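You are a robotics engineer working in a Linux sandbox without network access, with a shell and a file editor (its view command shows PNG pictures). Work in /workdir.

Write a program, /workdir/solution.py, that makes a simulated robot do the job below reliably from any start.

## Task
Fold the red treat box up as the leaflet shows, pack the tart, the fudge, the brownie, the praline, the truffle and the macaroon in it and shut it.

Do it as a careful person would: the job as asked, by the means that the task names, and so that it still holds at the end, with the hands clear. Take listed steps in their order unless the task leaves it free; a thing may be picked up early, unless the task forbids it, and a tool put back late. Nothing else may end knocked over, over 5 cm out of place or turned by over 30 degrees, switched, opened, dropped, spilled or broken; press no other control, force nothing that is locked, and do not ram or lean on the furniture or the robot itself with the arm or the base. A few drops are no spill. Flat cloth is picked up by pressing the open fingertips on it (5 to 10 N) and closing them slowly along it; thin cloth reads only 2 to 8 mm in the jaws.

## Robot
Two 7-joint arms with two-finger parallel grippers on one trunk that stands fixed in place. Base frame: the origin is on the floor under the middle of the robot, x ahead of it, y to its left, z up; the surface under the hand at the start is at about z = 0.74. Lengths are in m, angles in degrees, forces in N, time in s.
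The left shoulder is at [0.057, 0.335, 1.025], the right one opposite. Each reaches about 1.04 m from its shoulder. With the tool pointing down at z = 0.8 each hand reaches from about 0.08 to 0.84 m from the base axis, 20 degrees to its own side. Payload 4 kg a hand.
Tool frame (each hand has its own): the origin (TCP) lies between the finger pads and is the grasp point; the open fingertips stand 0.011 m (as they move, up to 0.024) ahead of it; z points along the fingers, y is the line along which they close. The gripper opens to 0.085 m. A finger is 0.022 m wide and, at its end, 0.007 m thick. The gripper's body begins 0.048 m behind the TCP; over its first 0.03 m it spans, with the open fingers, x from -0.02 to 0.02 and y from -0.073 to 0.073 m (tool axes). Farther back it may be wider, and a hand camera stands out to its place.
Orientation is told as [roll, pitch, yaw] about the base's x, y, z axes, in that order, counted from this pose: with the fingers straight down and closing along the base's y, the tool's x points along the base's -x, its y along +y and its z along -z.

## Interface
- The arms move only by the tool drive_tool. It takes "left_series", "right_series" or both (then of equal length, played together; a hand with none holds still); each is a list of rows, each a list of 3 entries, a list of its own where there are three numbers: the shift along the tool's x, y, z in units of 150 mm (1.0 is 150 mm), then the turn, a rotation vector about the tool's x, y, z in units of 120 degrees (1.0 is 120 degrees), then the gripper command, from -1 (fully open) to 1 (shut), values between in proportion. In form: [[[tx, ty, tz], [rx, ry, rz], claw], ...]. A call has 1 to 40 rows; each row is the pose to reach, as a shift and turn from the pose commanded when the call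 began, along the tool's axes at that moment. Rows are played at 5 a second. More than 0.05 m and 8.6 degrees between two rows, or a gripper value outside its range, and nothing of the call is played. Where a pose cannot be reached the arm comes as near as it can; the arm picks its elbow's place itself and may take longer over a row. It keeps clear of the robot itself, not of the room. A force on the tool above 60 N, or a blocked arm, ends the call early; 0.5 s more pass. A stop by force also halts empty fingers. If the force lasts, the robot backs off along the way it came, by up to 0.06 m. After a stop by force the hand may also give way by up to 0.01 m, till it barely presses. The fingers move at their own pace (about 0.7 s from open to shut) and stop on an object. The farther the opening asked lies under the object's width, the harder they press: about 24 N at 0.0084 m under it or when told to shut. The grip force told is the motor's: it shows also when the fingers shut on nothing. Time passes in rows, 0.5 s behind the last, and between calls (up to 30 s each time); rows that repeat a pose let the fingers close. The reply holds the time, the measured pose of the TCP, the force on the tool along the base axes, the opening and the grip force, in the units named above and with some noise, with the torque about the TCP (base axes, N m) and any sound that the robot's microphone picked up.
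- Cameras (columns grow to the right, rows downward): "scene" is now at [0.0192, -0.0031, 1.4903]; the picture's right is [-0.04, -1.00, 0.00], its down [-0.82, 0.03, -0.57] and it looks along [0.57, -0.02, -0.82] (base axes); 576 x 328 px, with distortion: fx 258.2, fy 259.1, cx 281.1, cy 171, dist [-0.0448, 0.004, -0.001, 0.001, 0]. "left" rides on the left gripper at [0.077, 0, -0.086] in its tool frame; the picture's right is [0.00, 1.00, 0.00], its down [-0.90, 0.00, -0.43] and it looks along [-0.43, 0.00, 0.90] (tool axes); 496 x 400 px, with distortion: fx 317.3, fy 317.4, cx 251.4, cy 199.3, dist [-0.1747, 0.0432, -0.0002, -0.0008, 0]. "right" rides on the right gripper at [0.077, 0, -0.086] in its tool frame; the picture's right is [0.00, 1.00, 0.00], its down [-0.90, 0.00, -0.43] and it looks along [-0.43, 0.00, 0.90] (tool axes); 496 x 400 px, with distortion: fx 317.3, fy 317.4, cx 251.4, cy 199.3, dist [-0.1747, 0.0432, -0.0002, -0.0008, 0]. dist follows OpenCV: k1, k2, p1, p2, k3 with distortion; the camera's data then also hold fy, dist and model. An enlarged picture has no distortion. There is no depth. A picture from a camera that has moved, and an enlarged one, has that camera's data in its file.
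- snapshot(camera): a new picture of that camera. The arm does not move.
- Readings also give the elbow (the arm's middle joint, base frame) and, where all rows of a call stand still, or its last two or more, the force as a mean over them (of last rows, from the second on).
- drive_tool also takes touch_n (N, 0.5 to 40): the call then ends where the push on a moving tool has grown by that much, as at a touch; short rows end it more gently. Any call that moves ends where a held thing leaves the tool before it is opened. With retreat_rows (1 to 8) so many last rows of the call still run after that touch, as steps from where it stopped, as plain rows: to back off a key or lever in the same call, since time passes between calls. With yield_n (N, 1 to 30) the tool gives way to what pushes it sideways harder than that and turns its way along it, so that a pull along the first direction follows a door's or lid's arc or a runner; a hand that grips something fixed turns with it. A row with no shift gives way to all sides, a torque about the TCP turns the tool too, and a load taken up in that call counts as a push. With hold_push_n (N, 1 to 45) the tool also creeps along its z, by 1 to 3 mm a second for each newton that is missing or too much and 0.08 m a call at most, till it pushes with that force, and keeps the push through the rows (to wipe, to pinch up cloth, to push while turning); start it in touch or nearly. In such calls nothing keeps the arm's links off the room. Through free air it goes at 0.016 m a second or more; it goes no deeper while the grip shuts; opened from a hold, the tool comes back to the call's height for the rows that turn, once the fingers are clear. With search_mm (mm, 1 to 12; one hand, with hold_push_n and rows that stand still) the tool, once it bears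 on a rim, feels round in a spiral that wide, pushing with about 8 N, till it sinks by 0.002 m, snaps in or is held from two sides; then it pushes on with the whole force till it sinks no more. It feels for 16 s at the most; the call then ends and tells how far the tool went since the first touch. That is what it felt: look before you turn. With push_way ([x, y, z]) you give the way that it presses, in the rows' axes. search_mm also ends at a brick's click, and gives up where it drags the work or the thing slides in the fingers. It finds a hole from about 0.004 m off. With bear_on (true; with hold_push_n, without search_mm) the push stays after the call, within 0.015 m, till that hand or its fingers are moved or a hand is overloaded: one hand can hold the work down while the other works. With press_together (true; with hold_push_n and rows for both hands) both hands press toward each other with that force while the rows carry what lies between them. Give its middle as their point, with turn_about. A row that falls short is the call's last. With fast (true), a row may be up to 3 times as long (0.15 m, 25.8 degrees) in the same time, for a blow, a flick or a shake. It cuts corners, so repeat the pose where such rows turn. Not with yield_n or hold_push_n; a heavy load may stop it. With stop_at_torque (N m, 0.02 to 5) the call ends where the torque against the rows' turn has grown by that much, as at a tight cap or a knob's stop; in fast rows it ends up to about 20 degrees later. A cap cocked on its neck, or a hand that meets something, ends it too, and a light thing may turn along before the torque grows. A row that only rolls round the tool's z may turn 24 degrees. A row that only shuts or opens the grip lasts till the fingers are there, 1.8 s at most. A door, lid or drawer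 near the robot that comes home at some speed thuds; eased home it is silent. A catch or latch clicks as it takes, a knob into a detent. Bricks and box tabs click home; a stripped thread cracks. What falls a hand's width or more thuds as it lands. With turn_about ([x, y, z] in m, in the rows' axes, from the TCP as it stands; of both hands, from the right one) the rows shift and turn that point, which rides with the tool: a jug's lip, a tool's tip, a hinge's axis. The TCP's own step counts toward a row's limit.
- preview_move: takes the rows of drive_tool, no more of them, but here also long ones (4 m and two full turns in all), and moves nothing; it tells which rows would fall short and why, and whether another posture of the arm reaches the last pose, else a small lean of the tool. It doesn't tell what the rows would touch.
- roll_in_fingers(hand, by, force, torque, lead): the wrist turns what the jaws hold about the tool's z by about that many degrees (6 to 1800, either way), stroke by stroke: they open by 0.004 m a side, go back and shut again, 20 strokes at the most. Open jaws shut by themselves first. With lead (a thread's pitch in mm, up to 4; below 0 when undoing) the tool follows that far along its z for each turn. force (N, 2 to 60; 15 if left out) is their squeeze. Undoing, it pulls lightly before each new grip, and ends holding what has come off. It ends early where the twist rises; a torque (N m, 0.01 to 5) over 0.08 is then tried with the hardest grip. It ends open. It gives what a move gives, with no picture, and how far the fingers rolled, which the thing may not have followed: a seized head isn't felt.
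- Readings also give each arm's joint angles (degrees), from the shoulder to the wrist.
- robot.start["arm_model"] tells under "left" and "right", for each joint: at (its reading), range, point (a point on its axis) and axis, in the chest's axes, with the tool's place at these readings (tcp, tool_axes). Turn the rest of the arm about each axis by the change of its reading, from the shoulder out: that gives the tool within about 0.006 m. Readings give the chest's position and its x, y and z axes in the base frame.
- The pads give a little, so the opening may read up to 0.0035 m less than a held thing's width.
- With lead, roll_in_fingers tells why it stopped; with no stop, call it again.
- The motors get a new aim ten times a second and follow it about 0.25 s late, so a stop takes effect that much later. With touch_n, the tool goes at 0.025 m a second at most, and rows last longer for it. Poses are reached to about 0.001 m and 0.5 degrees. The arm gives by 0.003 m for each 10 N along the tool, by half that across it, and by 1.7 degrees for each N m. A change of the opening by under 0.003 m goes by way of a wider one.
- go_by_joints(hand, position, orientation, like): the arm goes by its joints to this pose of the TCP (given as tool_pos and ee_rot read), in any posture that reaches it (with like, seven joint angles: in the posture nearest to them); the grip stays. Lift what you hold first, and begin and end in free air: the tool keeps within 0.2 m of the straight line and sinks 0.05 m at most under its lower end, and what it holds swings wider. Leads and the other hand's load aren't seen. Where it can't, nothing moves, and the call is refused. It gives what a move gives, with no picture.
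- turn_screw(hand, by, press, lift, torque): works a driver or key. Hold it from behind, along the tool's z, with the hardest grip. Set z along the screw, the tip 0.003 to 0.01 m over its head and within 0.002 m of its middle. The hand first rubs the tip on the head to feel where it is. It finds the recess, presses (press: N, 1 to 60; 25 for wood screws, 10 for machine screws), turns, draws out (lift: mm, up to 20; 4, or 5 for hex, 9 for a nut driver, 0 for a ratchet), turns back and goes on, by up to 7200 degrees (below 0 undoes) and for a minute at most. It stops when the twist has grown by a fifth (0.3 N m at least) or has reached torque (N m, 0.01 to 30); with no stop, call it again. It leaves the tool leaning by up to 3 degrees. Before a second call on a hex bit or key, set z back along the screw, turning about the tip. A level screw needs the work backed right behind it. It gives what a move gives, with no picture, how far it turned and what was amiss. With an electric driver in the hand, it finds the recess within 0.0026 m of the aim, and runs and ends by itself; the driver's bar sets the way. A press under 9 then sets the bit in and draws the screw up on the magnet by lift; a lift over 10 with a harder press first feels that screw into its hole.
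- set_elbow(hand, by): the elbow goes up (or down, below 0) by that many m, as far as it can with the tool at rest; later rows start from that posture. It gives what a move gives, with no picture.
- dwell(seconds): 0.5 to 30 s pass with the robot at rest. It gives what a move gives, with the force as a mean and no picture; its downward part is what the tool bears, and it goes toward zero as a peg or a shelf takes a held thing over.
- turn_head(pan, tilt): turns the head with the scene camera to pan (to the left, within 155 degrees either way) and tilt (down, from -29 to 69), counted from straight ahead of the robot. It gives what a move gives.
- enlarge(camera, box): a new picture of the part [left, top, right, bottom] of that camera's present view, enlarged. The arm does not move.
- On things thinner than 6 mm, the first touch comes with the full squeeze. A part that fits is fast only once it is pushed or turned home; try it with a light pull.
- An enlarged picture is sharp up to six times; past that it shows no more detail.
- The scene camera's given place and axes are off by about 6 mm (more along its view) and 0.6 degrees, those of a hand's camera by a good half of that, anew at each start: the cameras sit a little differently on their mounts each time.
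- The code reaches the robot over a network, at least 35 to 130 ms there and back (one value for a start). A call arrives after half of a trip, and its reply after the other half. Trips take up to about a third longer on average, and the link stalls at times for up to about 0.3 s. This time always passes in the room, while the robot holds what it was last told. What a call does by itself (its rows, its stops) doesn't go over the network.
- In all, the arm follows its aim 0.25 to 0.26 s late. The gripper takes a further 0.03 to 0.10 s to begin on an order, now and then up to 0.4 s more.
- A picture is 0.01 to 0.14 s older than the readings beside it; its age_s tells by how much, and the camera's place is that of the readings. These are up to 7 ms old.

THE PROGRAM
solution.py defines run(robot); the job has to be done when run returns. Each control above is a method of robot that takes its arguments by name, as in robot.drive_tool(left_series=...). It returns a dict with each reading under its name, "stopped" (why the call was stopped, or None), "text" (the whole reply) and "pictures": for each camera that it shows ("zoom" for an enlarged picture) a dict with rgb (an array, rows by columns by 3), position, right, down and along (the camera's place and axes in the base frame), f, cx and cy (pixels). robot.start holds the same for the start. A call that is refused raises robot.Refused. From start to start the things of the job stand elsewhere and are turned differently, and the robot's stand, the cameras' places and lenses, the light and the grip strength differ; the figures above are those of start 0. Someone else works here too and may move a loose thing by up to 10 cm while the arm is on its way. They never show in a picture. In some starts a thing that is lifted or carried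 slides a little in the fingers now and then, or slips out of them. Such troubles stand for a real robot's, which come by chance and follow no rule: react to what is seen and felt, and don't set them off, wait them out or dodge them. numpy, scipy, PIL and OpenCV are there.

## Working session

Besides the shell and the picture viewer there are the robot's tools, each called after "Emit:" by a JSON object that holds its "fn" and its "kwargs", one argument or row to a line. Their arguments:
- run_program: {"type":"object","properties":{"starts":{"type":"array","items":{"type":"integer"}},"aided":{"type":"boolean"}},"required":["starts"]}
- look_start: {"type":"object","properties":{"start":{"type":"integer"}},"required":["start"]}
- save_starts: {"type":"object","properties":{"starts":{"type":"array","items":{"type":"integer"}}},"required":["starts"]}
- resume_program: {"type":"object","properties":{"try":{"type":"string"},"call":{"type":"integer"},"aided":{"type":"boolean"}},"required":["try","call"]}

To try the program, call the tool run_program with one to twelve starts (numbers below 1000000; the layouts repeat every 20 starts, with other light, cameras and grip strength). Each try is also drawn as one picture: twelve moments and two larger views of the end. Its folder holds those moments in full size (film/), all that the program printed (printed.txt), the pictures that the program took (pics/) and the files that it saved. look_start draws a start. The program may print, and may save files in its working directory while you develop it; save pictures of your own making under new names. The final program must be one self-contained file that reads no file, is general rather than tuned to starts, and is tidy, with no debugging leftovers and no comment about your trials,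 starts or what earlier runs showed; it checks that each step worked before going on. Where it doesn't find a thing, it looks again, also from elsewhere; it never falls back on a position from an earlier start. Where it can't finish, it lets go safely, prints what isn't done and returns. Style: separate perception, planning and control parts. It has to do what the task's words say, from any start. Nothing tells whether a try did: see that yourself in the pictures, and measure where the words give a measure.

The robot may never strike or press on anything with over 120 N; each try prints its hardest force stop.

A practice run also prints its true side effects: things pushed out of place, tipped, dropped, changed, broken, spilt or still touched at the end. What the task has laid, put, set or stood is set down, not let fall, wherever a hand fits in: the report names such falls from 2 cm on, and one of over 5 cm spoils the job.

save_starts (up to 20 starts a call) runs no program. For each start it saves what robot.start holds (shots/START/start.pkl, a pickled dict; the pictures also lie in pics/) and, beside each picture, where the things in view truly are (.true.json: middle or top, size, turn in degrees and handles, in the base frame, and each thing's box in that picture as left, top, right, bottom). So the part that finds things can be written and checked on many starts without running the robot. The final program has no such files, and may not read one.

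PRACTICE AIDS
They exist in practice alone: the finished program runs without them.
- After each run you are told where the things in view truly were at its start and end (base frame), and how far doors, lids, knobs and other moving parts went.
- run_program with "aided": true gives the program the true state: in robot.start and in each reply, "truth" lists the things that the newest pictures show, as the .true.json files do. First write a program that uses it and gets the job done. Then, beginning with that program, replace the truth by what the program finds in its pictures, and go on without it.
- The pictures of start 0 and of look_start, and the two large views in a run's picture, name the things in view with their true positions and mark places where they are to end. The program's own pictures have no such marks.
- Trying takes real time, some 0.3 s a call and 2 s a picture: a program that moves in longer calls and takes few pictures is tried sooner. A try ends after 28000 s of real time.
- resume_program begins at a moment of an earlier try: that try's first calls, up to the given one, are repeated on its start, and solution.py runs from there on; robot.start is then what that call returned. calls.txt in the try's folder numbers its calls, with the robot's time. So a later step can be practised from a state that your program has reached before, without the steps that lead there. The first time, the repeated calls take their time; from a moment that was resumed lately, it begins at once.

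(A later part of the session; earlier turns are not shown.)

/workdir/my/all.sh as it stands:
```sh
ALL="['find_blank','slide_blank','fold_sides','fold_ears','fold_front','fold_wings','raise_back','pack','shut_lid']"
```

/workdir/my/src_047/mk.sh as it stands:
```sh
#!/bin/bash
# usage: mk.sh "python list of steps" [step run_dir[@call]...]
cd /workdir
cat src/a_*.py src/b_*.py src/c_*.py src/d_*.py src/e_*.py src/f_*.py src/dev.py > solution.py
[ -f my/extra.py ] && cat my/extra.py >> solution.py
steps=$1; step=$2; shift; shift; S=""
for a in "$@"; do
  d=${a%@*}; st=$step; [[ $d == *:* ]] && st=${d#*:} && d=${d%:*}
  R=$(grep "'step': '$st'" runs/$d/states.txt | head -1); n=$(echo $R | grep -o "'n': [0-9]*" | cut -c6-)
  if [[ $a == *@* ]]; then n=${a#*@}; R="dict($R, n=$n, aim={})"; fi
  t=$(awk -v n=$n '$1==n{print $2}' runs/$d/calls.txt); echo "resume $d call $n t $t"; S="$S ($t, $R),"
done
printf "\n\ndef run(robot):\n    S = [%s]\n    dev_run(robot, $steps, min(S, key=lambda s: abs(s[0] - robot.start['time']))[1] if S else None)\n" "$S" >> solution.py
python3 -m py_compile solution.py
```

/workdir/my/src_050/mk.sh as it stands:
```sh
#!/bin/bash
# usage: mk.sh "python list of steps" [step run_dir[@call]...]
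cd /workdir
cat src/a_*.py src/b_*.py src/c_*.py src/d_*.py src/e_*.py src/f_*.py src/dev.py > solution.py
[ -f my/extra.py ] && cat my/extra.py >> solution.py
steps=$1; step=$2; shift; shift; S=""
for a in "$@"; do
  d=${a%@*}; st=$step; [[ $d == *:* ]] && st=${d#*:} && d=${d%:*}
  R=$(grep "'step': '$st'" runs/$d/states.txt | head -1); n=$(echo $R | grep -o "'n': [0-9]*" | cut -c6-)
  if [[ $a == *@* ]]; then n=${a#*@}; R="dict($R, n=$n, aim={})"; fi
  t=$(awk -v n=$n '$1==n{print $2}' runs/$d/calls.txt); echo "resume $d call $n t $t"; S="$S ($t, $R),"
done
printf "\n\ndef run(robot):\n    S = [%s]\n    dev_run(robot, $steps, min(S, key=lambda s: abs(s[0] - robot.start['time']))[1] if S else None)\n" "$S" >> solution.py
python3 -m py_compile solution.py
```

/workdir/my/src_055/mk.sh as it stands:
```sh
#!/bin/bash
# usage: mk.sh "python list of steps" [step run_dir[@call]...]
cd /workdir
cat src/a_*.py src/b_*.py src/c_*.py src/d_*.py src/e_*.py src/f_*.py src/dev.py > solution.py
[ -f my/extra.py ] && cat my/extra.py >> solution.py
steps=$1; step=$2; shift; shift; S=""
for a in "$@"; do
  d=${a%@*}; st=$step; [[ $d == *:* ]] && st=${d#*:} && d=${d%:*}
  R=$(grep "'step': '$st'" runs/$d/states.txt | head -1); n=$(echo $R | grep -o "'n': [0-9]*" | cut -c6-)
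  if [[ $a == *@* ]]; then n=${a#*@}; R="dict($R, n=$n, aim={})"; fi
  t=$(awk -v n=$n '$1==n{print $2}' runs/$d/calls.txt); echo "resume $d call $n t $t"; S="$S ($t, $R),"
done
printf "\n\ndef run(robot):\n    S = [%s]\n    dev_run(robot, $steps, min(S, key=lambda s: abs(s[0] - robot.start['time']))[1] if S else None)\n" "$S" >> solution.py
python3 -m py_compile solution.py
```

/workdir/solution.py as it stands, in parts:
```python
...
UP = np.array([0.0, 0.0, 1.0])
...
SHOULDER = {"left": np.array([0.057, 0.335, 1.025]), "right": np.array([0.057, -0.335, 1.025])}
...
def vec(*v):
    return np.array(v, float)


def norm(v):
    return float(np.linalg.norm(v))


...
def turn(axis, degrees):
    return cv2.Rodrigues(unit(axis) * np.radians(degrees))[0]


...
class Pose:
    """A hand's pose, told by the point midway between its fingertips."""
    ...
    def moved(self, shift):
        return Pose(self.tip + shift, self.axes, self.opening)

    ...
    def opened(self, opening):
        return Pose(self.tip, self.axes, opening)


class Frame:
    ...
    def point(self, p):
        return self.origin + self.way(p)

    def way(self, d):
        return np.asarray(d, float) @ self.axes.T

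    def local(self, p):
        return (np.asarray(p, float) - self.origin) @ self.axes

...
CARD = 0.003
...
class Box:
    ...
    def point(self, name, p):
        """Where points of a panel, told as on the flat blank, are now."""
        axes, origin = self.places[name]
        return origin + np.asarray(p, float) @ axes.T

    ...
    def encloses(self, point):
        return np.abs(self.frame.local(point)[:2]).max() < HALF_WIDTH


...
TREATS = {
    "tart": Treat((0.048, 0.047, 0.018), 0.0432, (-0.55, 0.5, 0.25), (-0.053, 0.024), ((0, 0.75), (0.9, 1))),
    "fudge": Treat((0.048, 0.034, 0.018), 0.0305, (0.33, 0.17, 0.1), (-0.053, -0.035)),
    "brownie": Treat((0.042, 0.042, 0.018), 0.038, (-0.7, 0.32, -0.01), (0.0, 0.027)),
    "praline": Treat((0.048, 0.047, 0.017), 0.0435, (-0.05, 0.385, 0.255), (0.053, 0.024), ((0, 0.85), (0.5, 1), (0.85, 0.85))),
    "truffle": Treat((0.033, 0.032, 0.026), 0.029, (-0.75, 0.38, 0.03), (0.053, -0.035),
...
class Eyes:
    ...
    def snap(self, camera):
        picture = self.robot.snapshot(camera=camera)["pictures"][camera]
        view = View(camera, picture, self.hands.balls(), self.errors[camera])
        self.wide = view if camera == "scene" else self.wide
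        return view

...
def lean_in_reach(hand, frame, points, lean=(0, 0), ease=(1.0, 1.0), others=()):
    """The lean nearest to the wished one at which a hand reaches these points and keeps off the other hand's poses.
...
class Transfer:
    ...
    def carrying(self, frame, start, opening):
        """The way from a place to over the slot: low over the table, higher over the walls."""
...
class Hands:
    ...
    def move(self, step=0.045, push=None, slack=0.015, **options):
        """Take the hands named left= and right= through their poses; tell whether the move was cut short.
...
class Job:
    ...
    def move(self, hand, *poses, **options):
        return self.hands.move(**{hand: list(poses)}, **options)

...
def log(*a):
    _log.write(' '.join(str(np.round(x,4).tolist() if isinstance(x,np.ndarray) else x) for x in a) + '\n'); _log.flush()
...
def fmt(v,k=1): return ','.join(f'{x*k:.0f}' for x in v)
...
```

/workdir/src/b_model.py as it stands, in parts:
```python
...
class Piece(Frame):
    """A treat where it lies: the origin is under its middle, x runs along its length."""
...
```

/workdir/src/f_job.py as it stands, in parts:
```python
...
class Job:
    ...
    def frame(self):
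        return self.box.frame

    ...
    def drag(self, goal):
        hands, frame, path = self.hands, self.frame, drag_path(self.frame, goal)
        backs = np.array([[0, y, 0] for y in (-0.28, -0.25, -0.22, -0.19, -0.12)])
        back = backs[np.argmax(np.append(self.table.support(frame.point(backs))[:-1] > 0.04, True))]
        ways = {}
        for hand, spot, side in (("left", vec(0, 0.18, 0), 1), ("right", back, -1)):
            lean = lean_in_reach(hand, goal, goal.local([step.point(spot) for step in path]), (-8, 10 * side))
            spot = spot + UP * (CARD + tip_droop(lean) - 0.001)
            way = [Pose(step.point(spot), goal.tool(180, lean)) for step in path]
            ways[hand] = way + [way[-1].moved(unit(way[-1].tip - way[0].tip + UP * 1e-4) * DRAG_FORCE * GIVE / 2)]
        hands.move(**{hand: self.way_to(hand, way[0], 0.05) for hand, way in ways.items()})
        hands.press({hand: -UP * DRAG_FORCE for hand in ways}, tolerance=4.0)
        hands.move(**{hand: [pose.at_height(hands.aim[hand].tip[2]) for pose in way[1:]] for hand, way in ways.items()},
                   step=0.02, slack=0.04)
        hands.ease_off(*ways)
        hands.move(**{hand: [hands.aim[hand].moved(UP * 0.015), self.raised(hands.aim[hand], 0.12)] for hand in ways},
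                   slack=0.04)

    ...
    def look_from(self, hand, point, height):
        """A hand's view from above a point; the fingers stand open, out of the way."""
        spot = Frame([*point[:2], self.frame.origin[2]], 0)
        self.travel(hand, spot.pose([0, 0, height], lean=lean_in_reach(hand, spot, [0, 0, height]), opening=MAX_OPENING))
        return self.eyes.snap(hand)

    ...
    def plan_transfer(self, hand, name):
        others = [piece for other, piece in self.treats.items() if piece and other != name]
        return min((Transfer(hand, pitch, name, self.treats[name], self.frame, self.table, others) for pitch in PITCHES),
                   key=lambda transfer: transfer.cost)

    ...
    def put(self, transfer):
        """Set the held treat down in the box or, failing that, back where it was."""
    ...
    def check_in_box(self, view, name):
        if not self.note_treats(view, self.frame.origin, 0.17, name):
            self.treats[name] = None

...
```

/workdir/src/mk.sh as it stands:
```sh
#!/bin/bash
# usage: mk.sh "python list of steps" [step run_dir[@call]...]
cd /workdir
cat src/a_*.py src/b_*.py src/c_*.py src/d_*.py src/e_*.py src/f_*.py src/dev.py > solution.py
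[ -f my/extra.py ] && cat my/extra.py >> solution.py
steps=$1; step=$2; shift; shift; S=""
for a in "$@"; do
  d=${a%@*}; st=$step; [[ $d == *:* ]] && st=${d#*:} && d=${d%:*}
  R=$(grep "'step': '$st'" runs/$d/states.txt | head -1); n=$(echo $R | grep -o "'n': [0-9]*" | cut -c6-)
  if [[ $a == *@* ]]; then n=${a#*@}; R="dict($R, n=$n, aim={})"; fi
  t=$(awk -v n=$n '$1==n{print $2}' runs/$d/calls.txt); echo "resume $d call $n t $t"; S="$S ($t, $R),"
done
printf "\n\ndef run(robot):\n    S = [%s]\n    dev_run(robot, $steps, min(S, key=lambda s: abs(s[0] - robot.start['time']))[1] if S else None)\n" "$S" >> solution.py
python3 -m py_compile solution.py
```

View /workdir/my/m1.png

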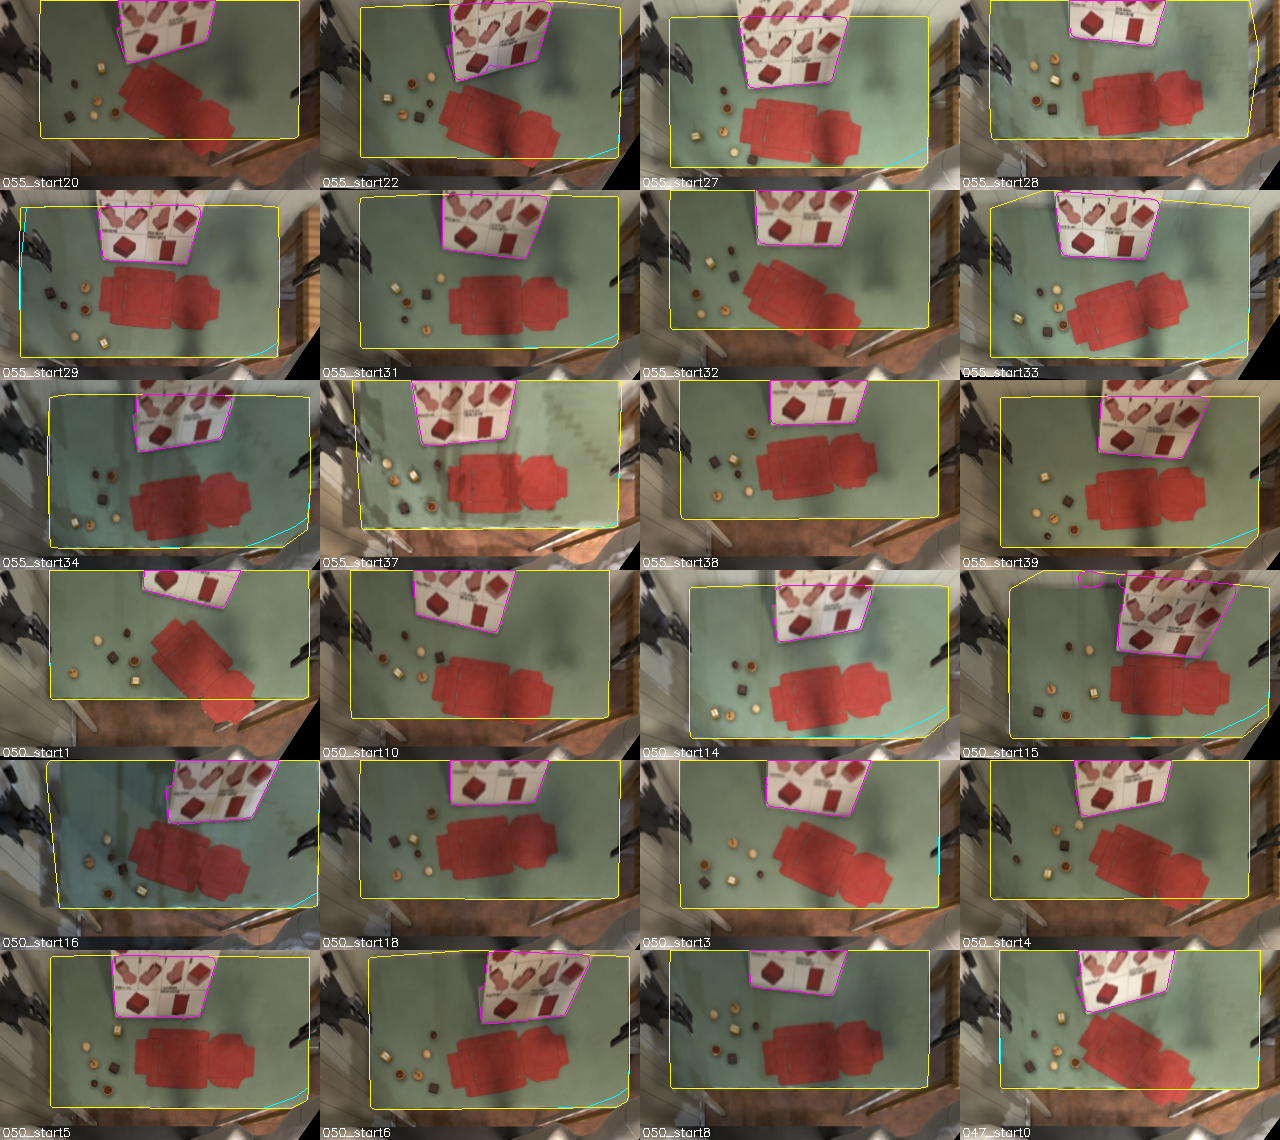

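```bash
cd /workdir; python3 - <<'EOF'
def sub(path, old, new, count=1):
    s = open(path).read()
    assert s.count(old) >= 1, (path, old[:60])
    open(path, 'w').write(s.replace(old, new, count))
sub('src/f_job.py', '''            lean = lean_in_reach(hand, goal, goal.local([step.point(spot) for step in path]), (-8, 10 * side))
''', '''            spots = np.array([step.point(spot) for step in path])
            nearest = np.linalg.norm((spots - SHOULDER[hand])[:, :2], axis=1).min()  # close in, the wrist must stay bent
            lean = lean_in_reach(hand, goal, goal.local(spots), (np.interp(nearest, [0.3, 0.42], [4, -8]), 10 * side))
''')
EOF
cat > my/extra.py <<'EOF'


def from_truth(J):
    P = J.hands.robot
    J.eyes.snap('scene')
    for n in TREATS:
        if n in P.truth:
            c = P.truth[n]['centre']
            p = vec(c[0], c[1], J.frame.origin[2])
            J.treats[n] = Piece(TREATS[n], p + UP * CARD * J.box.encloses(p), 0 if TREATS[n].is_round else P.truth[n]['yaw'])


def exp(J):
    from_truth(J)
    H = J.hands
    H.aim['left'] = H.aim['left'].opened(.029)
    J.treats['truffle'] = Piece(TREATS['truffle'], [*H.aim['left'].tip[:2], J.frame.origin[2]], 0)
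    tr = J.plan_transfer('left', 'truffle')
    J.put(tr)
    J.check_in_box(J.look_from('left', J.frame.origin, 0.135), 'truffle')
EOF
src/mk.sh "[exp,'pack','shut_lid']" pack 055_start37@283; python3 my/chk.py /workdir/solution.py
```

```text
resume 055_start37 call 283 t 459.3
no attr Piece point
no attr Piece origin
no attr Piece yaw
no attr Piece local
hands. robot
```

Emit:
{"fn": "resume_program", "kwargs": {
  "try": "055_start37",
  "call": 283,
  "aided": true
}}

```text
start 37: the program ran to its end; ended at 545 s after 41 calls; force stops 0; side effects: none; picture: runs/057_start37/film.png
truly, at the start (base frame, m): red treat box middle [0.527, -0.206, 0.741], turned -180.0 degrees; tart middle [0.404, 0.087, 0.749], turned 153.0 degrees; red treat box inside top [0.528, -0.208, 0.743], turned -180.0 degrees; fudge middle [0.56, 0.177, 0.749], turned -145.0 degrees; brownie middle [0.401, 0.225, 0.749], turned -163.0 degrees; praline middle [0.539, 0.277, 0.748], turned 130.0 degrees; truffle middle [0.619, 0.058, 0.753], turned -115.0 degrees; macaroon middle [0.625, 0.31, 0.752], turned 7.0 degrees; red treat box right front ear middle [0.408, -0.084, 0.741], turned to -0.0 degrees (shut 90.0, open 0.0); red treat box front wall middle [0.527, -0.082, 0.741], turned to -0.0 degrees (shut 90.0, open 0.0); red treat box right side middle [0.408, -0.207, 0.741], turned to 0.0 degrees (shut 90.0, open 0.0); red treat box wall top middle [0.527, -0.051, 0.741], turned to -0.0 degrees (shut 90.0, open 0.0); red treat box inner wall middle [0.526, -0.021, 0.741], turned to -0.0 degrees (shut 90.0, open 0.0); red treat box left front ear middle [0.646, -0.083, 0.741], turned to -0.0 degrees (shut 90.0, open 0.0); red treat box right back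 ear middle [0.409, -0.329, 0.741], turned to 0.0 degrees (shut 90.0, open 0.0); red treat box left side middle [0.647, -0.205, 0.741], turned to 0.0 degrees (shut 90.0, open 0.0)
truly, at the end (base frame, m): red treat box middle [0.491, -0.099, 0.741], turned 180.0 degrees; tart middle [0.439, -0.075, 0.752], turned 154.0 degrees; red treat box inside top [0.491, -0.101, 0.743], turned 180.0 degrees; fudge middle [0.439, -0.135, 0.752], turned 179.0 degrees; brownie middle [0.493, -0.073, 0.752], turned 180.0 degrees; praline middle [0.544, -0.077, 0.751], turned 129.0 degrees; truffle middle [0.545, -0.137, 0.756], turned -115.0 degrees; macaroon middle [0.488, -0.135, 0.755], turned 7.0 degrees; red treat box wall top middle [0.492, -0.006, 0.797], turned to 81.2 degrees (shut 90.0, open 0.0); red treat box right front ear middle [0.429, -0.005, 0.769], turned to 89.6 degrees (shut 90.0, open 0.0); red treat box front wall middle [0.492, -0.002, 0.769], turned to 89.6 degrees (shut 90.0, open 0.0); red treat box lid flap middle [0.492, -0.014, 0.777], turned to 88.4 degrees (shut 90.0, open 0.0); red treat box inner wall middle [0.492, -0.01, 0.77], turned to 97.9 degrees (shut 90.0, open 0.0); red treat box left front ear middle [0.554, -0.006, 0.769], turned to 89.6 degrees (shut 90.0, open 0.0); red treat box right back ear middle [0.428, -0.192, 0.769], turned to 89.5 degrees (shut 90.0, open 0.0)
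truly, parts that move: red treat box right front ear turns from 90 (shut) to 0 (open) degrees: -0 at the start, -0 to 89.6 on the way, 89.6 at the end; red treat box front wall turns from 90 (shut) to 0 (open) degrees: -0 at the start, -0 to 89.6 on the way, 89.6 at the end; red treat box right side turns from 90 (shut) to 0 (open) degrees: 0 at the start, 0 to 88.8 on the way, 88.8 at the end; red treat box wall top turns from 90 (shut) to 0 (open) degrees: -0 at the start, -0 to 81.2 on the way, 81.2 at the end; red treat box inner wall turns from 90 (shut) to 0 (open) degrees: -0 at the start, -0 to 97.9 on the way, 97.9 at the end; red treat box left front ear turns from 90 (shut) to 0 (open) degrees: -0 at the start, -0 to 89.6 on the way, 89.6 at the end; red treat box right back ear turns from 90 (shut) to 0 (open) degrees: 0 at the start, 0 to 90 on the way, 89.5 at the end; red treat box left side turns from 90 (shut) to 0 (open) degrees: 0 at the start, 0 to 89.3 on the way, 89.3 at the end
```

```bash
cd /workdir; cat > my/extra.py <<'EOF'


_carry_in = Job.carry_in
_drops, _rng = {}, [None]
def _dropping(self, tr):
    H, h = self.hands, tr.hand
    if _rng[0] is None: _rng[0] = np.random.default_rng(int(H.reply['time'] * 1000))
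    rng = _rng[0]; n = _drops[tr.name] = _drops.get(tr.name, 0) + 1
    if rng.random() > (0.85 if n == 1 else 0.15): return _carry_in(self, tr)
    op = H.aim[h].opening; way = tr.carrying(self.frame, tr.grasp, op)
    if rng.random() < 0.3:
        way += [way[-1].moved(-UP * rng.uniform(0, .04))] * 2; k = len(way) - 1; tilt = 0
    else:
        k = int(len(way) * rng.uniform(0.1, 1) ** 0.6); k = min(max(k, 1), len(way) - 1); tilt = rng.uniform(-20, 50)
    p = way[k - 1]; ax = turn(p.axes[:, 1], -tilt * np.sign(np.cross(p.axes[:, 1], -p.axes[:, 2]) @ p.axes[:, 0])) @ p.axes
    T = lambda q, o: Pose(q.tip + UP * 0.006 * (tilt > 0), ax, o)
    log('NOTE drop', tr.name, 'at', fmt(self.frame.local(p.tip), 1000), 'tilt %.0f' % tilt)
    try:
        self.move(h, *way[:k], T(p, op), T(p, op + .02), *[T(q, op + .02) for q in way[k:k + 2]], slack=.1)
    except Failure as e: log('NOTE drop failed', e)
    q = H.aim[h]; self.move(h, Pose(q.tip, p.axes, op), Pose(q.tip, p.axes, op), slack=.1)
Job.carry_in = _dropping
EOF
cat > my/q.sh <<'EOF'
#!/bin/bash
# compact packing log
/workdir/my/p.sh $1 . $2 | sed -n '/^==/p;/STEP pack/,/STEP shut/p;/^DONE/p' | grep "^==\|^NOTE\|^TR\|^FAIL\|^DONE\|^STEP shut" | sed -E 's/ cpu .*//; s/^NOTE //; s/ (fudg|brow|pral|truf|maca|tart)\([-0-9,]*\)( (fudg|brow|pral|truf|maca|tart)\([-0-9,]*\))+/ .../' | awk '/=False/{f++; if(f>1) next} !/=False/{if(f>1) print "  (" f " False)"; f=0} {print}' | cut -c1-130
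EOF
source my/all.sh; src/mk.sh "$ALL"; python3 my/chk.py /workdir/solution.py
```

```text
no attr Piece point
no attr Piece origin
no attr Piece yaw
no attr Piece local
```

Emit:
{"fn": "run_program", "kwargs": {
  "starts": [21,23,24,25,26,30],
  "aided": true
}}

```text
start 21: the program ran to its end; ended at 613 s after 382 calls; force stops 0; side effects: sweet tart was dropped, not set down; sweet brownie was dropped, not set down; sweet praline was dropped, not set down; tart was let fall 5 cm into its place; brownie was let fall 6 cm into its place; praline was let fall 5 cm into its place; picture: runs/058_start21/film.png
truly, at the start (base frame, m): red treat box middle [0.593, -0.314, 0.741], turned 134.0 degrees; tart middle [0.579, -0.024, 0.749], turned -151.0 degrees; red treat box inside top [0.592, -0.316, 0.743], turned 134.0 degrees; fudge middle [0.484, -0.03, 0.749], turned -93.0 degrees; brownie middle [0.601, 0.083, 0.749], turned -140.0 degrees; praline middle [0.525, 0.28, 0.748], turned 69.0 degrees; truffle middle [0.72, 0.012, 0.753], turned 141.0 degrees; macaroon middle [0.687, 0.158, 0.752], turned -67.0 degrees; red treat box right side middle [0.51, -0.229, 0.741], turned to 0.0 degrees (shut 90.0, open 0.0); red treat box right front ear middle [0.599, -0.144, 0.741], turned to 0.0 degrees (shut 90.0, open 0.0); red treat box right back ear middle [0.422, -0.314, 0.741], turned to 0.0 degrees (shut 90.0, open 0.0); red treat box front wall middle [0.683, -0.228, 0.741], turned to -0.0 degrees (shut 90.0, open 0.0); red treat box back wall middle [0.504, -0.401, 0.741], turned to -0.0 degrees (shut 90.0, open 0.0); red treat box wall top middle [0.705, -0.207, 0.741], turned to -0.0 degrees (shut 90.0, open 0.0); red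 treat box inner wall middle [0.727, -0.185, 0.741], turned to 0.0 degrees (shut 90.0, open 0.0); red treat box left side middle [0.676, -0.4, 0.741], turned to -0.0 degrees (shut 90.0, open 0.0)
truly, at the end (base frame, m): red treat box middle [0.571, -0.195, 0.741], turned -180.0 degrees; tart middle [0.54, -0.148, 0.752], turned 153.0 degrees; red treat box inside top [0.571, -0.197, 0.743], turned -180.0 degrees; fudge middle [0.52, -0.233, 0.752], turned -178.0 degrees; brownie middle [0.588, -0.174, 0.752], turned 180.0 degrees; praline middle [0.625, -0.213, 0.751], turned 72.0 degrees; truffle middle [0.592, -0.239, 0.756], turned 147.0 degrees; macaroon middle [0.566, -0.216, 0.756], turned -76.0 degrees; red treat box right back ear middle [0.51, -0.289, 0.769], turned to 89.5 degrees (shut 90.0, open 0.0); red treat box back wall middle [0.572, -0.293, 0.769], turned to 87.6 degrees (shut 90.0, open 0.0)
truly, parts that move: red treat box right side turns from 90 (shut) to 0 (open) degrees: 0 at the start, 0 to 158.6 on the way, 89 at the end; red treat box right front ear turns from 90 (shut) to 0 (open) degrees: 0 at the start, -68.6 to 161.6 on the way, 89.6 at the end; red treat box right back ear turns from 90 (shut) to 0 (open) degrees: 0 at the start, -68.5 to 162.6 on the way, 89.5 at the end; red treat box front wall turns from 90 (shut) to 0 (open) degrees: -0 at the start, -0.1 to 90.5 on the way, 89.6 at the end; red treat box back wall turns from 90 (shut) to 0 (open) degrees: -0 at the start, -0.6 to 90.5 on the way, 87.6 at the end; red treat box wall top turns from 90 (shut) to 0 (open) degrees: -0 at the start, -0.4 to 97.4 on the way, 80.1 at the end; red treat box inner wall turns from 90 (shut) to 0 (open) degrees: 0 at the start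, 0 to 109.4 on the way, 99 at the end; red treat box left side turns from 90 (shut) to 0 (open) degrees: -0 at the start, -0 to 159.3 on the way, 89.9 at the end

start 23: the program ran to its end; ended at 728 s after 491 calls; force stops 0; side effects: sweet fudge was dropped, not set down; sweet truffle was dropped, not set down; fudge was let fall 7 cm into its place; truffle was let fall 7 cm into its place; picture: runs/058_start23/film.png
truly, at the start (base frame, m): red treat box middle [0.549, -0.241, 0.741], turned 155.0 degrees; tart middle [0.509, 0.319, 0.749], turned 100.0 degrees; red treat box inside top [0.548, -0.242, 0.743], turned 155.0 degrees; fudge middle [0.434, 0.185, 0.749], turned -109.0 degrees; brownie middle [0.426, 0.323, 0.749], turned 40.0 degrees; praline middle [0.623, 0.183, 0.748], turned 153.0 degrees; truffle middle [0.466, 0.046, 0.753], turned 161.0 degrees; macaroon middle [0.57, 0.085, 0.752], turned -174.0 degrees; red treat box right front ear middle [0.491, -0.08, 0.741], turned to -0.0 degrees (shut 90.0, open 0.0); red treat box right side middle [0.44, -0.191, 0.741], turned to 0.0 degrees (shut 90.0, open 0.0); red treat box front wall middle [0.6, -0.128, 0.741], turned to -0.0 degrees (shut 90.0, open 0.0); red treat box wall top middle [0.613, -0.1, 0.741], turned to -0.0 degrees (shut 90.0, open 0.0); red treat box inner wall middle [0.626, -0.072, 0.741], turned to -0.0 degrees (shut 90.0, open 0.0); red treat box right back ear middle [0.389, -0.303, 0.741], turned to 0.0 degrees (shut 90.0, open 0.0); red treat box back wall middle [0.497, -0.354, 0.741], turned to -0.0 degrees (shut 90.0, open 0.0); red treat box left front ear middle [0.708, -0.179, 0.741], turned to -0.0 degrees (shut 90.0, open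 0.0)
truly, at the end (base frame, m): red treat box middle [0.525, -0.117, 0.741], turned 178.0 degrees; tart middle [0.479, -0.083, 0.752], turned 97.0 degrees; red treat box wall top middle [0.528, -0.023, 0.797], turned to 84.7 degrees (shut 90.0, open 0.0); red treat box right front ear middle [0.466, -0.021, 0.769], turned to 89.6 degrees (shut 90.0, open 0.0); red treat box front wall middle [0.528, -0.02, 0.769], turned to 89.5 degrees (shut 90.0, open 0.0); red treat box lid flap middle [0.528, -0.032, 0.777], turned to 88.4 degrees (shut 90.0, open 0.0); red treat box inner wall middle [0.528, -0.027, 0.77], turned to 94.5 degrees (shut 90.0, open 0.0)
truly, parts that move: red treat box right front ear turns from 90 (shut) to 0 (open) degrees: -0 at the start, -69.3 to 163.1 on the way, 89.6 at the end; red treat box right side turns from 90 (shut) to 0 (open) degrees: 0 at the start, 0 to 158.5 on the way, 89.4 at the end; red treat box front wall turns from 90 (shut) to 0 (open) degrees: -0 at the start, -0 to 90.5 on the way, 89.5 at the end; red treat box wall top turns from 90 (shut) to 0 (open) degrees: -0 at the start, -0.3 to 94.1 on the way, 84.7 at the end; red treat box inner wall turns from 90 (shut) to 0 (open) degrees: -0 at the start, -0 to 109.2 on the way, 94.5 at the end; red treat box right back ear turns from 90 (shut) to 0 (open) degrees: 0 at the start, -69.3 to 158.4 on the way, 89.5 at the end; red treat box back wall turns from 90 (shut) to 0 (open) degrees: -0 at the start, -0.1 to 90.5 on the way, 87.6 at the end; red treat box left front ear turns from 90 (shut) to 0 (open) degrees: -0 at the start, -72.4 to 159.5 on the way, 89.6 at the end
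The truffle left the hand within the box, but is not made out there or anywhere else.
The truffle left the hand within the box, but is not made out there or anywhere else.

start 24: the program ran to its end; ended at 670 s after 435 calls; force stops 0; side effects: none; picture: runs/058_start24/film.png
truly, at the start (base frame, m): red treat box middle [0.538, -0.224, 0.741], turned 157.0 degrees; tart middle [0.503, 0.116, 0.749], turned 174.0 degrees; red treat box inside top [0.538, -0.225, 0.743], turned 157.0 degrees; fudge middle [0.469, 0.205, 0.749], turned -11.0 degrees; brownie middle [0.612, 0.123, 0.749], turned 81.0 degrees; praline middle [0.691, 0.164, 0.748], turned 125.0 degrees; truffle middle [0.542, 0.361, 0.753], turned -44.0 degrees; macaroon middle [0.714, 0.051, 0.752], turned -96.0 degrees; red treat box front wall middle [0.588, -0.11, 0.741], turned to -0.0 degrees (shut 90.0, open 0.0); red treat box right front ear middle [0.478, -0.064, 0.741], turned to -0.0 degrees (shut 90.0, open 0.0); red treat box wall top middle [0.6, -0.081, 0.741], turned to -0.0 degrees (shut 90.0, open 0.0); red treat box inner wall middle [0.612, -0.053, 0.741], turned to -0.0 degrees (shut 90.0, open 0.0); red treat box right side middle [0.429, -0.176, 0.741], turned to 0.0 degrees (shut 90.0, open 0.0); red treat box left front ear middle [0.696, -0.158, 0.741], turned to -0.0 degrees (shut 90.0, open 0.0); red treat box left side middle [0.648, -0.271, 0.741], turned to -0.0 degrees (shut 90.0, open 0.0); red treat box back wall middle [0.489, -0.338, 0.741], turned to -0.0 degrees (shut 90.0, open 0.0)
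truly, at the end (base frame, m): red treat box middle [0.529, 0.014, 0.759], turned 176.0 degrees; red treat box inside top [0.529, 0.012, 0.76], turned 176.0 degrees; fudge middle [0.469, 0.205, 0.749], turned -11.0 degrees; brownie middle [0.612, 0.123, 0.749], turned 81.0 degrees; praline middle [0.691, 0.164, 0.748], turned 125.0 degrees; truffle middle [0.542, 0.361, 0.753], turned -44.0 degrees; macaroon middle [0.714, 0.051, 0.752], turned -96.0 degrees; red treat box wall top middle [0.536, 0.096, 0.83], turned to 80.8 degrees (shut 90.0, open 0.0); red treat box front wall middle [0.536, 0.104, 0.803], turned to 89.6 degrees (shut 90.0, open 0.0); red treat box inner wall middle [0.536, 0.097, 0.803], turned to 98.4 degrees (shut 90.0, open 0.0); red treat box lid flap middle [0.505, -0.298, 0.851], turned to 76.6 degrees (shut 90.0, open 0.0); red treat box right side middle [0.437, 0.017, 0.786], turned to 88.8 degrees (shut 90.0, open 0.0); red treat box right lid wing middle [0.425, -0.205, 0.816], turned to 89.3 degrees (shut 90.0, open 0.0); red treat box lid middle [0.511, -0.217, 0.794], turned to 2.9 degrees (shut 90.0, open 0.0); red treat box left side middle [0.621, 0.002, 0.786], turned to 88.8 degrees (shut 90.0, open 0.0)
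truly, parts that move: red treat box front wall turns from 90 (shut) to 0 (open) degrees: -0 at the start, -0 to 90.6 on the way, 89.6 at the end; red treat box right front ear turns from 90 (shut) to 0 (open) degrees: -0 at the start, -69.2 to 162 on the way, 89.6 at the end; red treat box wall top turns from 90 (shut) to 0 (open) degrees: -0 at the start, -0.2 to 83.3 on the way, 80.8 at the end; red treat box inner wall turns from 90 (shut) to 0 (open) degrees: -0 at the start, -0 to 123.8 on the way, 98.4 at the end; red treat box right side turns from 90 (shut) to 0 (open) degrees: 0 at the start, 0 to 158.7 on the way, 88.8 at the end; red treat box left front ear turns from 90 (shut) to 0 (open) degrees: -0 at the start, -72.2 to 159.3 on the way, 89.6 at the end; red treat box left side turns from 90 (shut) to 0 (open) degrees: -0 at the start, -0 to 159.5 on the way, 88.8 at the end; red treat box back wall turns from 90 (shut) to 0 (open) degrees: -0 at the start, -0.2 to 90.4 on the way, 29.6 at the end

start 25: the program ran to its end; ended at 697 s after 427 calls; force stops 0; side effects: sweet fudge was dropped, not set down; sweet brownie was dropped, not set down; sweet macaroon was dropped, not set down; fudge was let fall 7 cm into its place; brownie was let fall 7 cm into its place; praline was let fall 5 cm into its place; picture: runs/058_start25/film.png
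truly, at the start (base frame, m): red treat box middle [0.502, -0.241, 0.741], turned 177.0 degrees; tart middle [0.335, 0.106, 0.749], turned 91.0 degrees; red treat box inside top [0.502, -0.243, 0.743], turned 177.0 degrees; fudge middle [0.632, 0.06, 0.749], turned -9.0 degrees; brownie middle [0.449, 0.076, 0.749], turned -116.0 degrees; praline middle [0.47, 0.18, 0.748], turned -170.0 degrees; truffle middle [0.37, 0.173, 0.753], turned -111.0 degrees; macaroon middle [0.557, 0.216, 0.752], turned -36.0 degrees; red treat box front wall middle [0.507, -0.117, 0.741], turned to -0.0 degrees (shut 90.0, open 0.0); red treat box wall top middle [0.509, -0.086, 0.741], turned to -0.0 degrees (shut 90.0, open 0.0); red treat box inner wall middle [0.51, -0.055, 0.741], turned to -0.0 degrees (shut 90.0, open 0.0); red treat box left front ear middle [0.626, -0.124, 0.741], turned to -0.0 degrees (shut 90.0, open 0.0); red treat box right front ear middle [0.388, -0.113, 0.741], turned to -0.0 degrees (shut 90.0, open 0.0); red treat box left side middle [0.621, -0.246, 0.741], turned to 0.0 degrees (shut 90.0, open 0.0); red treat box right side middle [0.383, -0.236, 0.741], turned to 0.0 degrees (shut 90.0, open 0.0); box leaflet middle [0.8, -0.138, 0.873], turned -90.0 degrees
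truly, at the end (base frame, m): red treat box middle [0.496, -0.092, 0.741], turned 180.0 degrees; red treat box wall top middle [0.496, 0.002, 0.797], turned to 78.4 degrees (shut 90.0, open 0.0); red treat box front wall middle [0.496, 0.005, 0.769], turned to 89.6 degrees (shut 90.0, open 0.0); red treat box inner wall middle [0.496, -0.002, 0.771], turned to 100.7 degrees (shut 90.0, open 0.0); red treat box lid flap middle [0.496, -0.006, 0.771], turned to 86.7 degrees (shut 90.0, open 0.0)
truly, parts that move: red treat box front wall turns from 90 (shut) to 0 (open) degrees: -0 at the start, -0 to 90.6 on the way, 89.6 at the end; red treat box wall top turns from 90 (shut) to 0 (open) degrees: -0 at the start, -0.2 to 80.8 on the way, 78.4 at the end; red treat box inner wall turns from 90 (shut) to 0 (open) degrees: -0 at the start, -0 to 133.5 on the way, 100.7 at the end; red treat box left front ear turns from 90 (shut) to 0 (open) degrees: -0 at the start, -71.7 to 160.8 on the way, 89.6 at the end; red treat box right front ear turns from 90 (shut) to 0 (open) degrees: -0 at the start, -69.2 to 160.5 on the way, 89.6 at the end; red treat box left side turns from 90 (shut) to 0 (open) degrees: 0 at the start, 0 to 159.2 on the way, 89.6 at the end; red treat box right side turns from 90 (shut) to 0 (open) degrees: 0 at the start, 0 to 158.5 on the way, 89.6 at the end; red treat box right lid wing turns from 90 (shut) to 0 (open) degrees: 0 at the start, 0 to 152.5 on the way, 88.9 at the end

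start 26: the program ran to its end; ended at 723 s after 434 calls; force stops 0; side effects: brownie was let fall 4 cm into its place; picture: runs/058_start26/film.png
truly, at the start (base frame, m): red treat box middle [0.477, -0.211, 0.741], turned -169.0 degrees; tart middle [0.417, 0.244, 0.749], turned 156.0 degrees; red treat box inside top [0.478, -0.213, 0.743], turned -169.0 degrees; fudge middle [0.506, 0.313, 0.749], turned -129.0 degrees; brownie middle [0.352, 0.078, 0.749], turned 163.0 degrees; praline middle [0.417, 0.157, 0.748], turned -168.0 degrees; truffle middle [0.613, 0.078, 0.753], turned -160.0 degrees; macaroon middle [0.522, 0.115, 0.752], turned 99.0 degrees; red treat box left side middle [0.594, -0.189, 0.741], turned to 0.0 degrees (shut 90.0, open 0.0); red treat box front wall middle [0.454, -0.089, 0.741], turned to -0.0 degrees (shut 90.0, open 0.0); red treat box back wall middle [0.501, -0.333, 0.741], turned to -0.0 degrees (shut 90.0, open 0.0); red treat box left front ear middle [0.571, -0.069, 0.741], turned to -0.0 degrees (shut 90.0, open 0.0); red treat box wall top middle [0.448, -0.059, 0.741], turned to -0.0 degrees (shut 90.0, open 0.0); red treat box right side middle [0.36, -0.233, 0.741], turned to 0.0 degrees (shut 90.0, open 0.0); red treat box left back ear middle [0.617, -0.309, 0.741], turned to 0.0 degrees (shut 90.0, open 0.0); red treat box inner wall middle [0.443, -0.029, 0.741], turned to -0.0 degrees (shut 90.0, open 0.0)
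truly, at the end (base frame, m): red treat box middle [0.464, -0.079, 0.741], turned 160.0 degrees; tart middle [0.428, -0.037, 0.752], turned -139.0 degrees; red treat box inside top [0.463, -0.081, 0.743], turned 160.0 degrees; fudge middle [0.401, -0.073, 0.752], turned 158.0 degrees; brownie middle [0.476, -0.056, 0.752], turned 155.0 degrees; praline middle [0.532, -0.073, 0.751], turned 71.0 degrees; truffle middle [0.496, -0.148, 0.756], turned 173.0 degrees; macaroon middle [0.514, -0.115, 0.756], turned 55.0 degrees; red treat box wall top middle [0.496, 0.009, 0.797], turned to 81.5 degrees (shut 90.0, open 0.0); red treat box front wall middle [0.497, 0.012, 0.769], turned to 89.6 degrees (shut 90.0, open 0.0); red treat box lid flap middle [0.493, 0.001, 0.777], turned to 88.4 degrees (shut 90.0, open 0.0); red treat box inner wall middle [0.494, 0.005, 0.77], turned to 97.6 degrees (shut 90.0, open 0.0); red treat box right lid wing middle [0.381, -0.052, 0.777], turned to 89.2 degrees (shut 90.0, open 0.0); red treat box right side middle [0.378, -0.048, 0.769], turned to 89.6 degrees (shut 90.0, open 0.0); red treat box left front ear middle [0.554, -0.012, 0.769], turned to 89.6 degrees (shut 90.0, open 0.0); red treat box lid middle [0.461, -0.086, 0.798], turned to 91.2 degrees (shut 90.0, open 0.0)
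truly, parts that move: red treat box left side turns from 90 (shut) to 0 (open) degrees: 0 at the start, 0 to 159.8 on the way, 90.1 at the end; red treat box front wall turns from 90 (shut) to 0 (open) degrees: -0 at the start, -0 to 90.5 on the way, 89.6 at the end; red treat box back wall turns from 90 (shut) to 0 (open) degrees: -0 at the start, -0.1 to 90.4 on the way, 87.6 at the end; red treat box left front ear turns from 90 (shut) to 0 (open) degrees: -0 at the start, -74.3 to 158.9 on the way, 89.6 at the end; red treat box wall top turns from 90 (shut) to 0 (open) degrees: -0 at the start, -0.2 to 97.1 on the way, 81.5 at the end; red treat box right side turns from 90 (shut) to 0 (open) degrees: 0 at the start, 0 to 157.1 on the way, 89.6 at the end; red treat box left back ear turns from 90 (shut) to 0 (open) degrees: 0 at the start, -74.3 to 160.7 on the way, 89.5 at the end; red treat box inner wall turns from 90 (shut) to 0 (open) degrees: -0 at the start, -0 to 108.9 on the way, 97.6 at the end

start 30: the program ran to its end; ended at 1118 s after 1066 calls; force stops 0; side effects: sweet fudge was dropped, not set down; tart was let fall 3 cm into its place; fudge was let fall 8 cm into its place; picture: runs/058_start30/film.png
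truly, at the start (base frame, m): red treat box middle [0.45, -0.132, 0.741], turned 171.0 degrees; tart middle [0.591, 0.328, 0.749], turned -175.0 degrees; red treat box inside top [0.45, -0.134, 0.743], turned 171.0 degrees; fudge middle [0.522, 0.254, 0.749], turned 47.0 degrees; brownie middle [0.602, 0.048, 0.749], turned 14.0 degrees; praline middle [0.507, 0.136, 0.748], turned -26.0 degrees; truffle middle [0.709, 0.222, 0.753], turned -99.0 degrees; macaroon middle [0.631, 0.144, 0.752], turned -4.0 degrees; red treat box left side middle [0.568, -0.15, 0.741], turned to -0.0 degrees (shut 90.0, open 0.0); red treat box left front ear middle [0.586, -0.029, 0.741], turned to -0.0 degrees (shut 90.0, open 0.0); red treat box front wall middle [0.469, -0.009, 0.741], turned to -0.0 degrees (shut 90.0, open 0.0); red treat box wall top middle [0.473, 0.021, 0.741], turned to -0.0 degrees (shut 90.0, open 0.0); red treat box inner wall middle [0.478, 0.051, 0.741], turned to -0.0 degrees (shut 90.0, open 0.0); red treat box left back ear middle [0.549, -0.271, 0.741], turned to 0.0 degrees (shut 90.0, open 0.0); red treat box back wall middle [0.431, -0.255, 0.741], turned to -0.0 degrees (shut 90.0, open 0.0); red treat box right side middle [0.332, -0.114, 0.741], turned to -0.0 degrees (shut 90.0, open 0.0)
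truly, at the end (base frame, m): red treat box middle [0.467, -0.11, 0.741], turned -180.0 degrees; tart middle [0.51, 0.09, 0.749], turned 169.0 degrees; red treat box inside top [0.467, -0.112, 0.743], turned -180.0 degrees; fudge middle [0.457, -0.073, 0.752], turned 8.0 degrees; brownie middle [0.505, -0.093, 0.76], turned 180.0 degrees; praline middle [0.507, 0.136, 0.748], turned -26.0 degrees; truffle middle [0.524, -0.148, 0.759], turned -94.0 degrees; macaroon middle [0.461, -0.146, 0.755], turned -1.0 degrees; red treat box lid flap middle [0.468, -0.392, 0.901], turned to 77.1 degrees (shut 90.0, open 0.0); red treat box right lid wing middle [0.381, -0.316, 0.847], turned to 90.0 degrees (shut 90.0, open 0.0); red treat box lid middle [0.468, -0.326, 0.827], turned to -0.6 degrees (shut 90.0, open 0.0); red treat box left lid wing middle [0.555, -0.316, 0.847], turned to 90.2 degrees (shut 90.0, open 0.0); red treat box wall top middle [0.467, -0.016, 0.797], turned to 80.8 degrees (shut 90.0, open 0.0); red treat box front wall middle [0.467, -0.013, 0.769], turned to 89.6 degrees (shut 90.0, open 0.0); red treat box inner wall middle [0.467, -0.02, 0.77], turned to 98.4 degrees (shut 90.0, open 0.0); red treat box right back ear middle [0.405, -0.205, 0.769], turned to 85.8 degrees (shut 90.0, open 0.0)
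truly, parts that move: red treat box left side turns from 90 (shut) to 0 (open) degrees: -0 at the start, -0 to 159.1 on the way, 88.8 at the end; red treat box left front ear turns from 90 (shut) to 0 (open) degrees: -0 at the start, -71 to 163 on the way, 89.6 at the end; red treat box front wall turns from 90 (shut) to 0 (open) degrees: -0 at the start, -0 to 90.5 on the way, 89.6 at the end; red treat box wall top turns from 90 (shut) to 0 (open) degrees: -0 at the start, -0.3 to 96.6 on the way, 80.8 at the end; red treat box inner wall turns from 90 (shut) to 0 (open) degrees: -0 at the start, -0 to 110.1 on the way, 98.4 at the end; red treat box left back ear turns from 90 (shut) to 0 (open) degrees: 0 at the start, -71 to 162.2 on the way, 84.2 at the end; red treat box back wall turns from 90 (shut) to 0 (open) degrees: -0 at the start, -0.3 to 90.4 on the way, 35.9 at the end; red treat box right side turns from 90 (shut) to 0 (open) degrees: -0 at the start, -0 to 158.5 on the way, 89.8 at the end
The truffle left the hand within the box, but is not made out there or anywhere else.
The truffle left the hand within the box, but is not made out there or anywhere else.
The truffle left the hand within the box, but is not made out there or anywhere else.
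The truffle left the hand within the box, but is not made out there or anywhere else.
```

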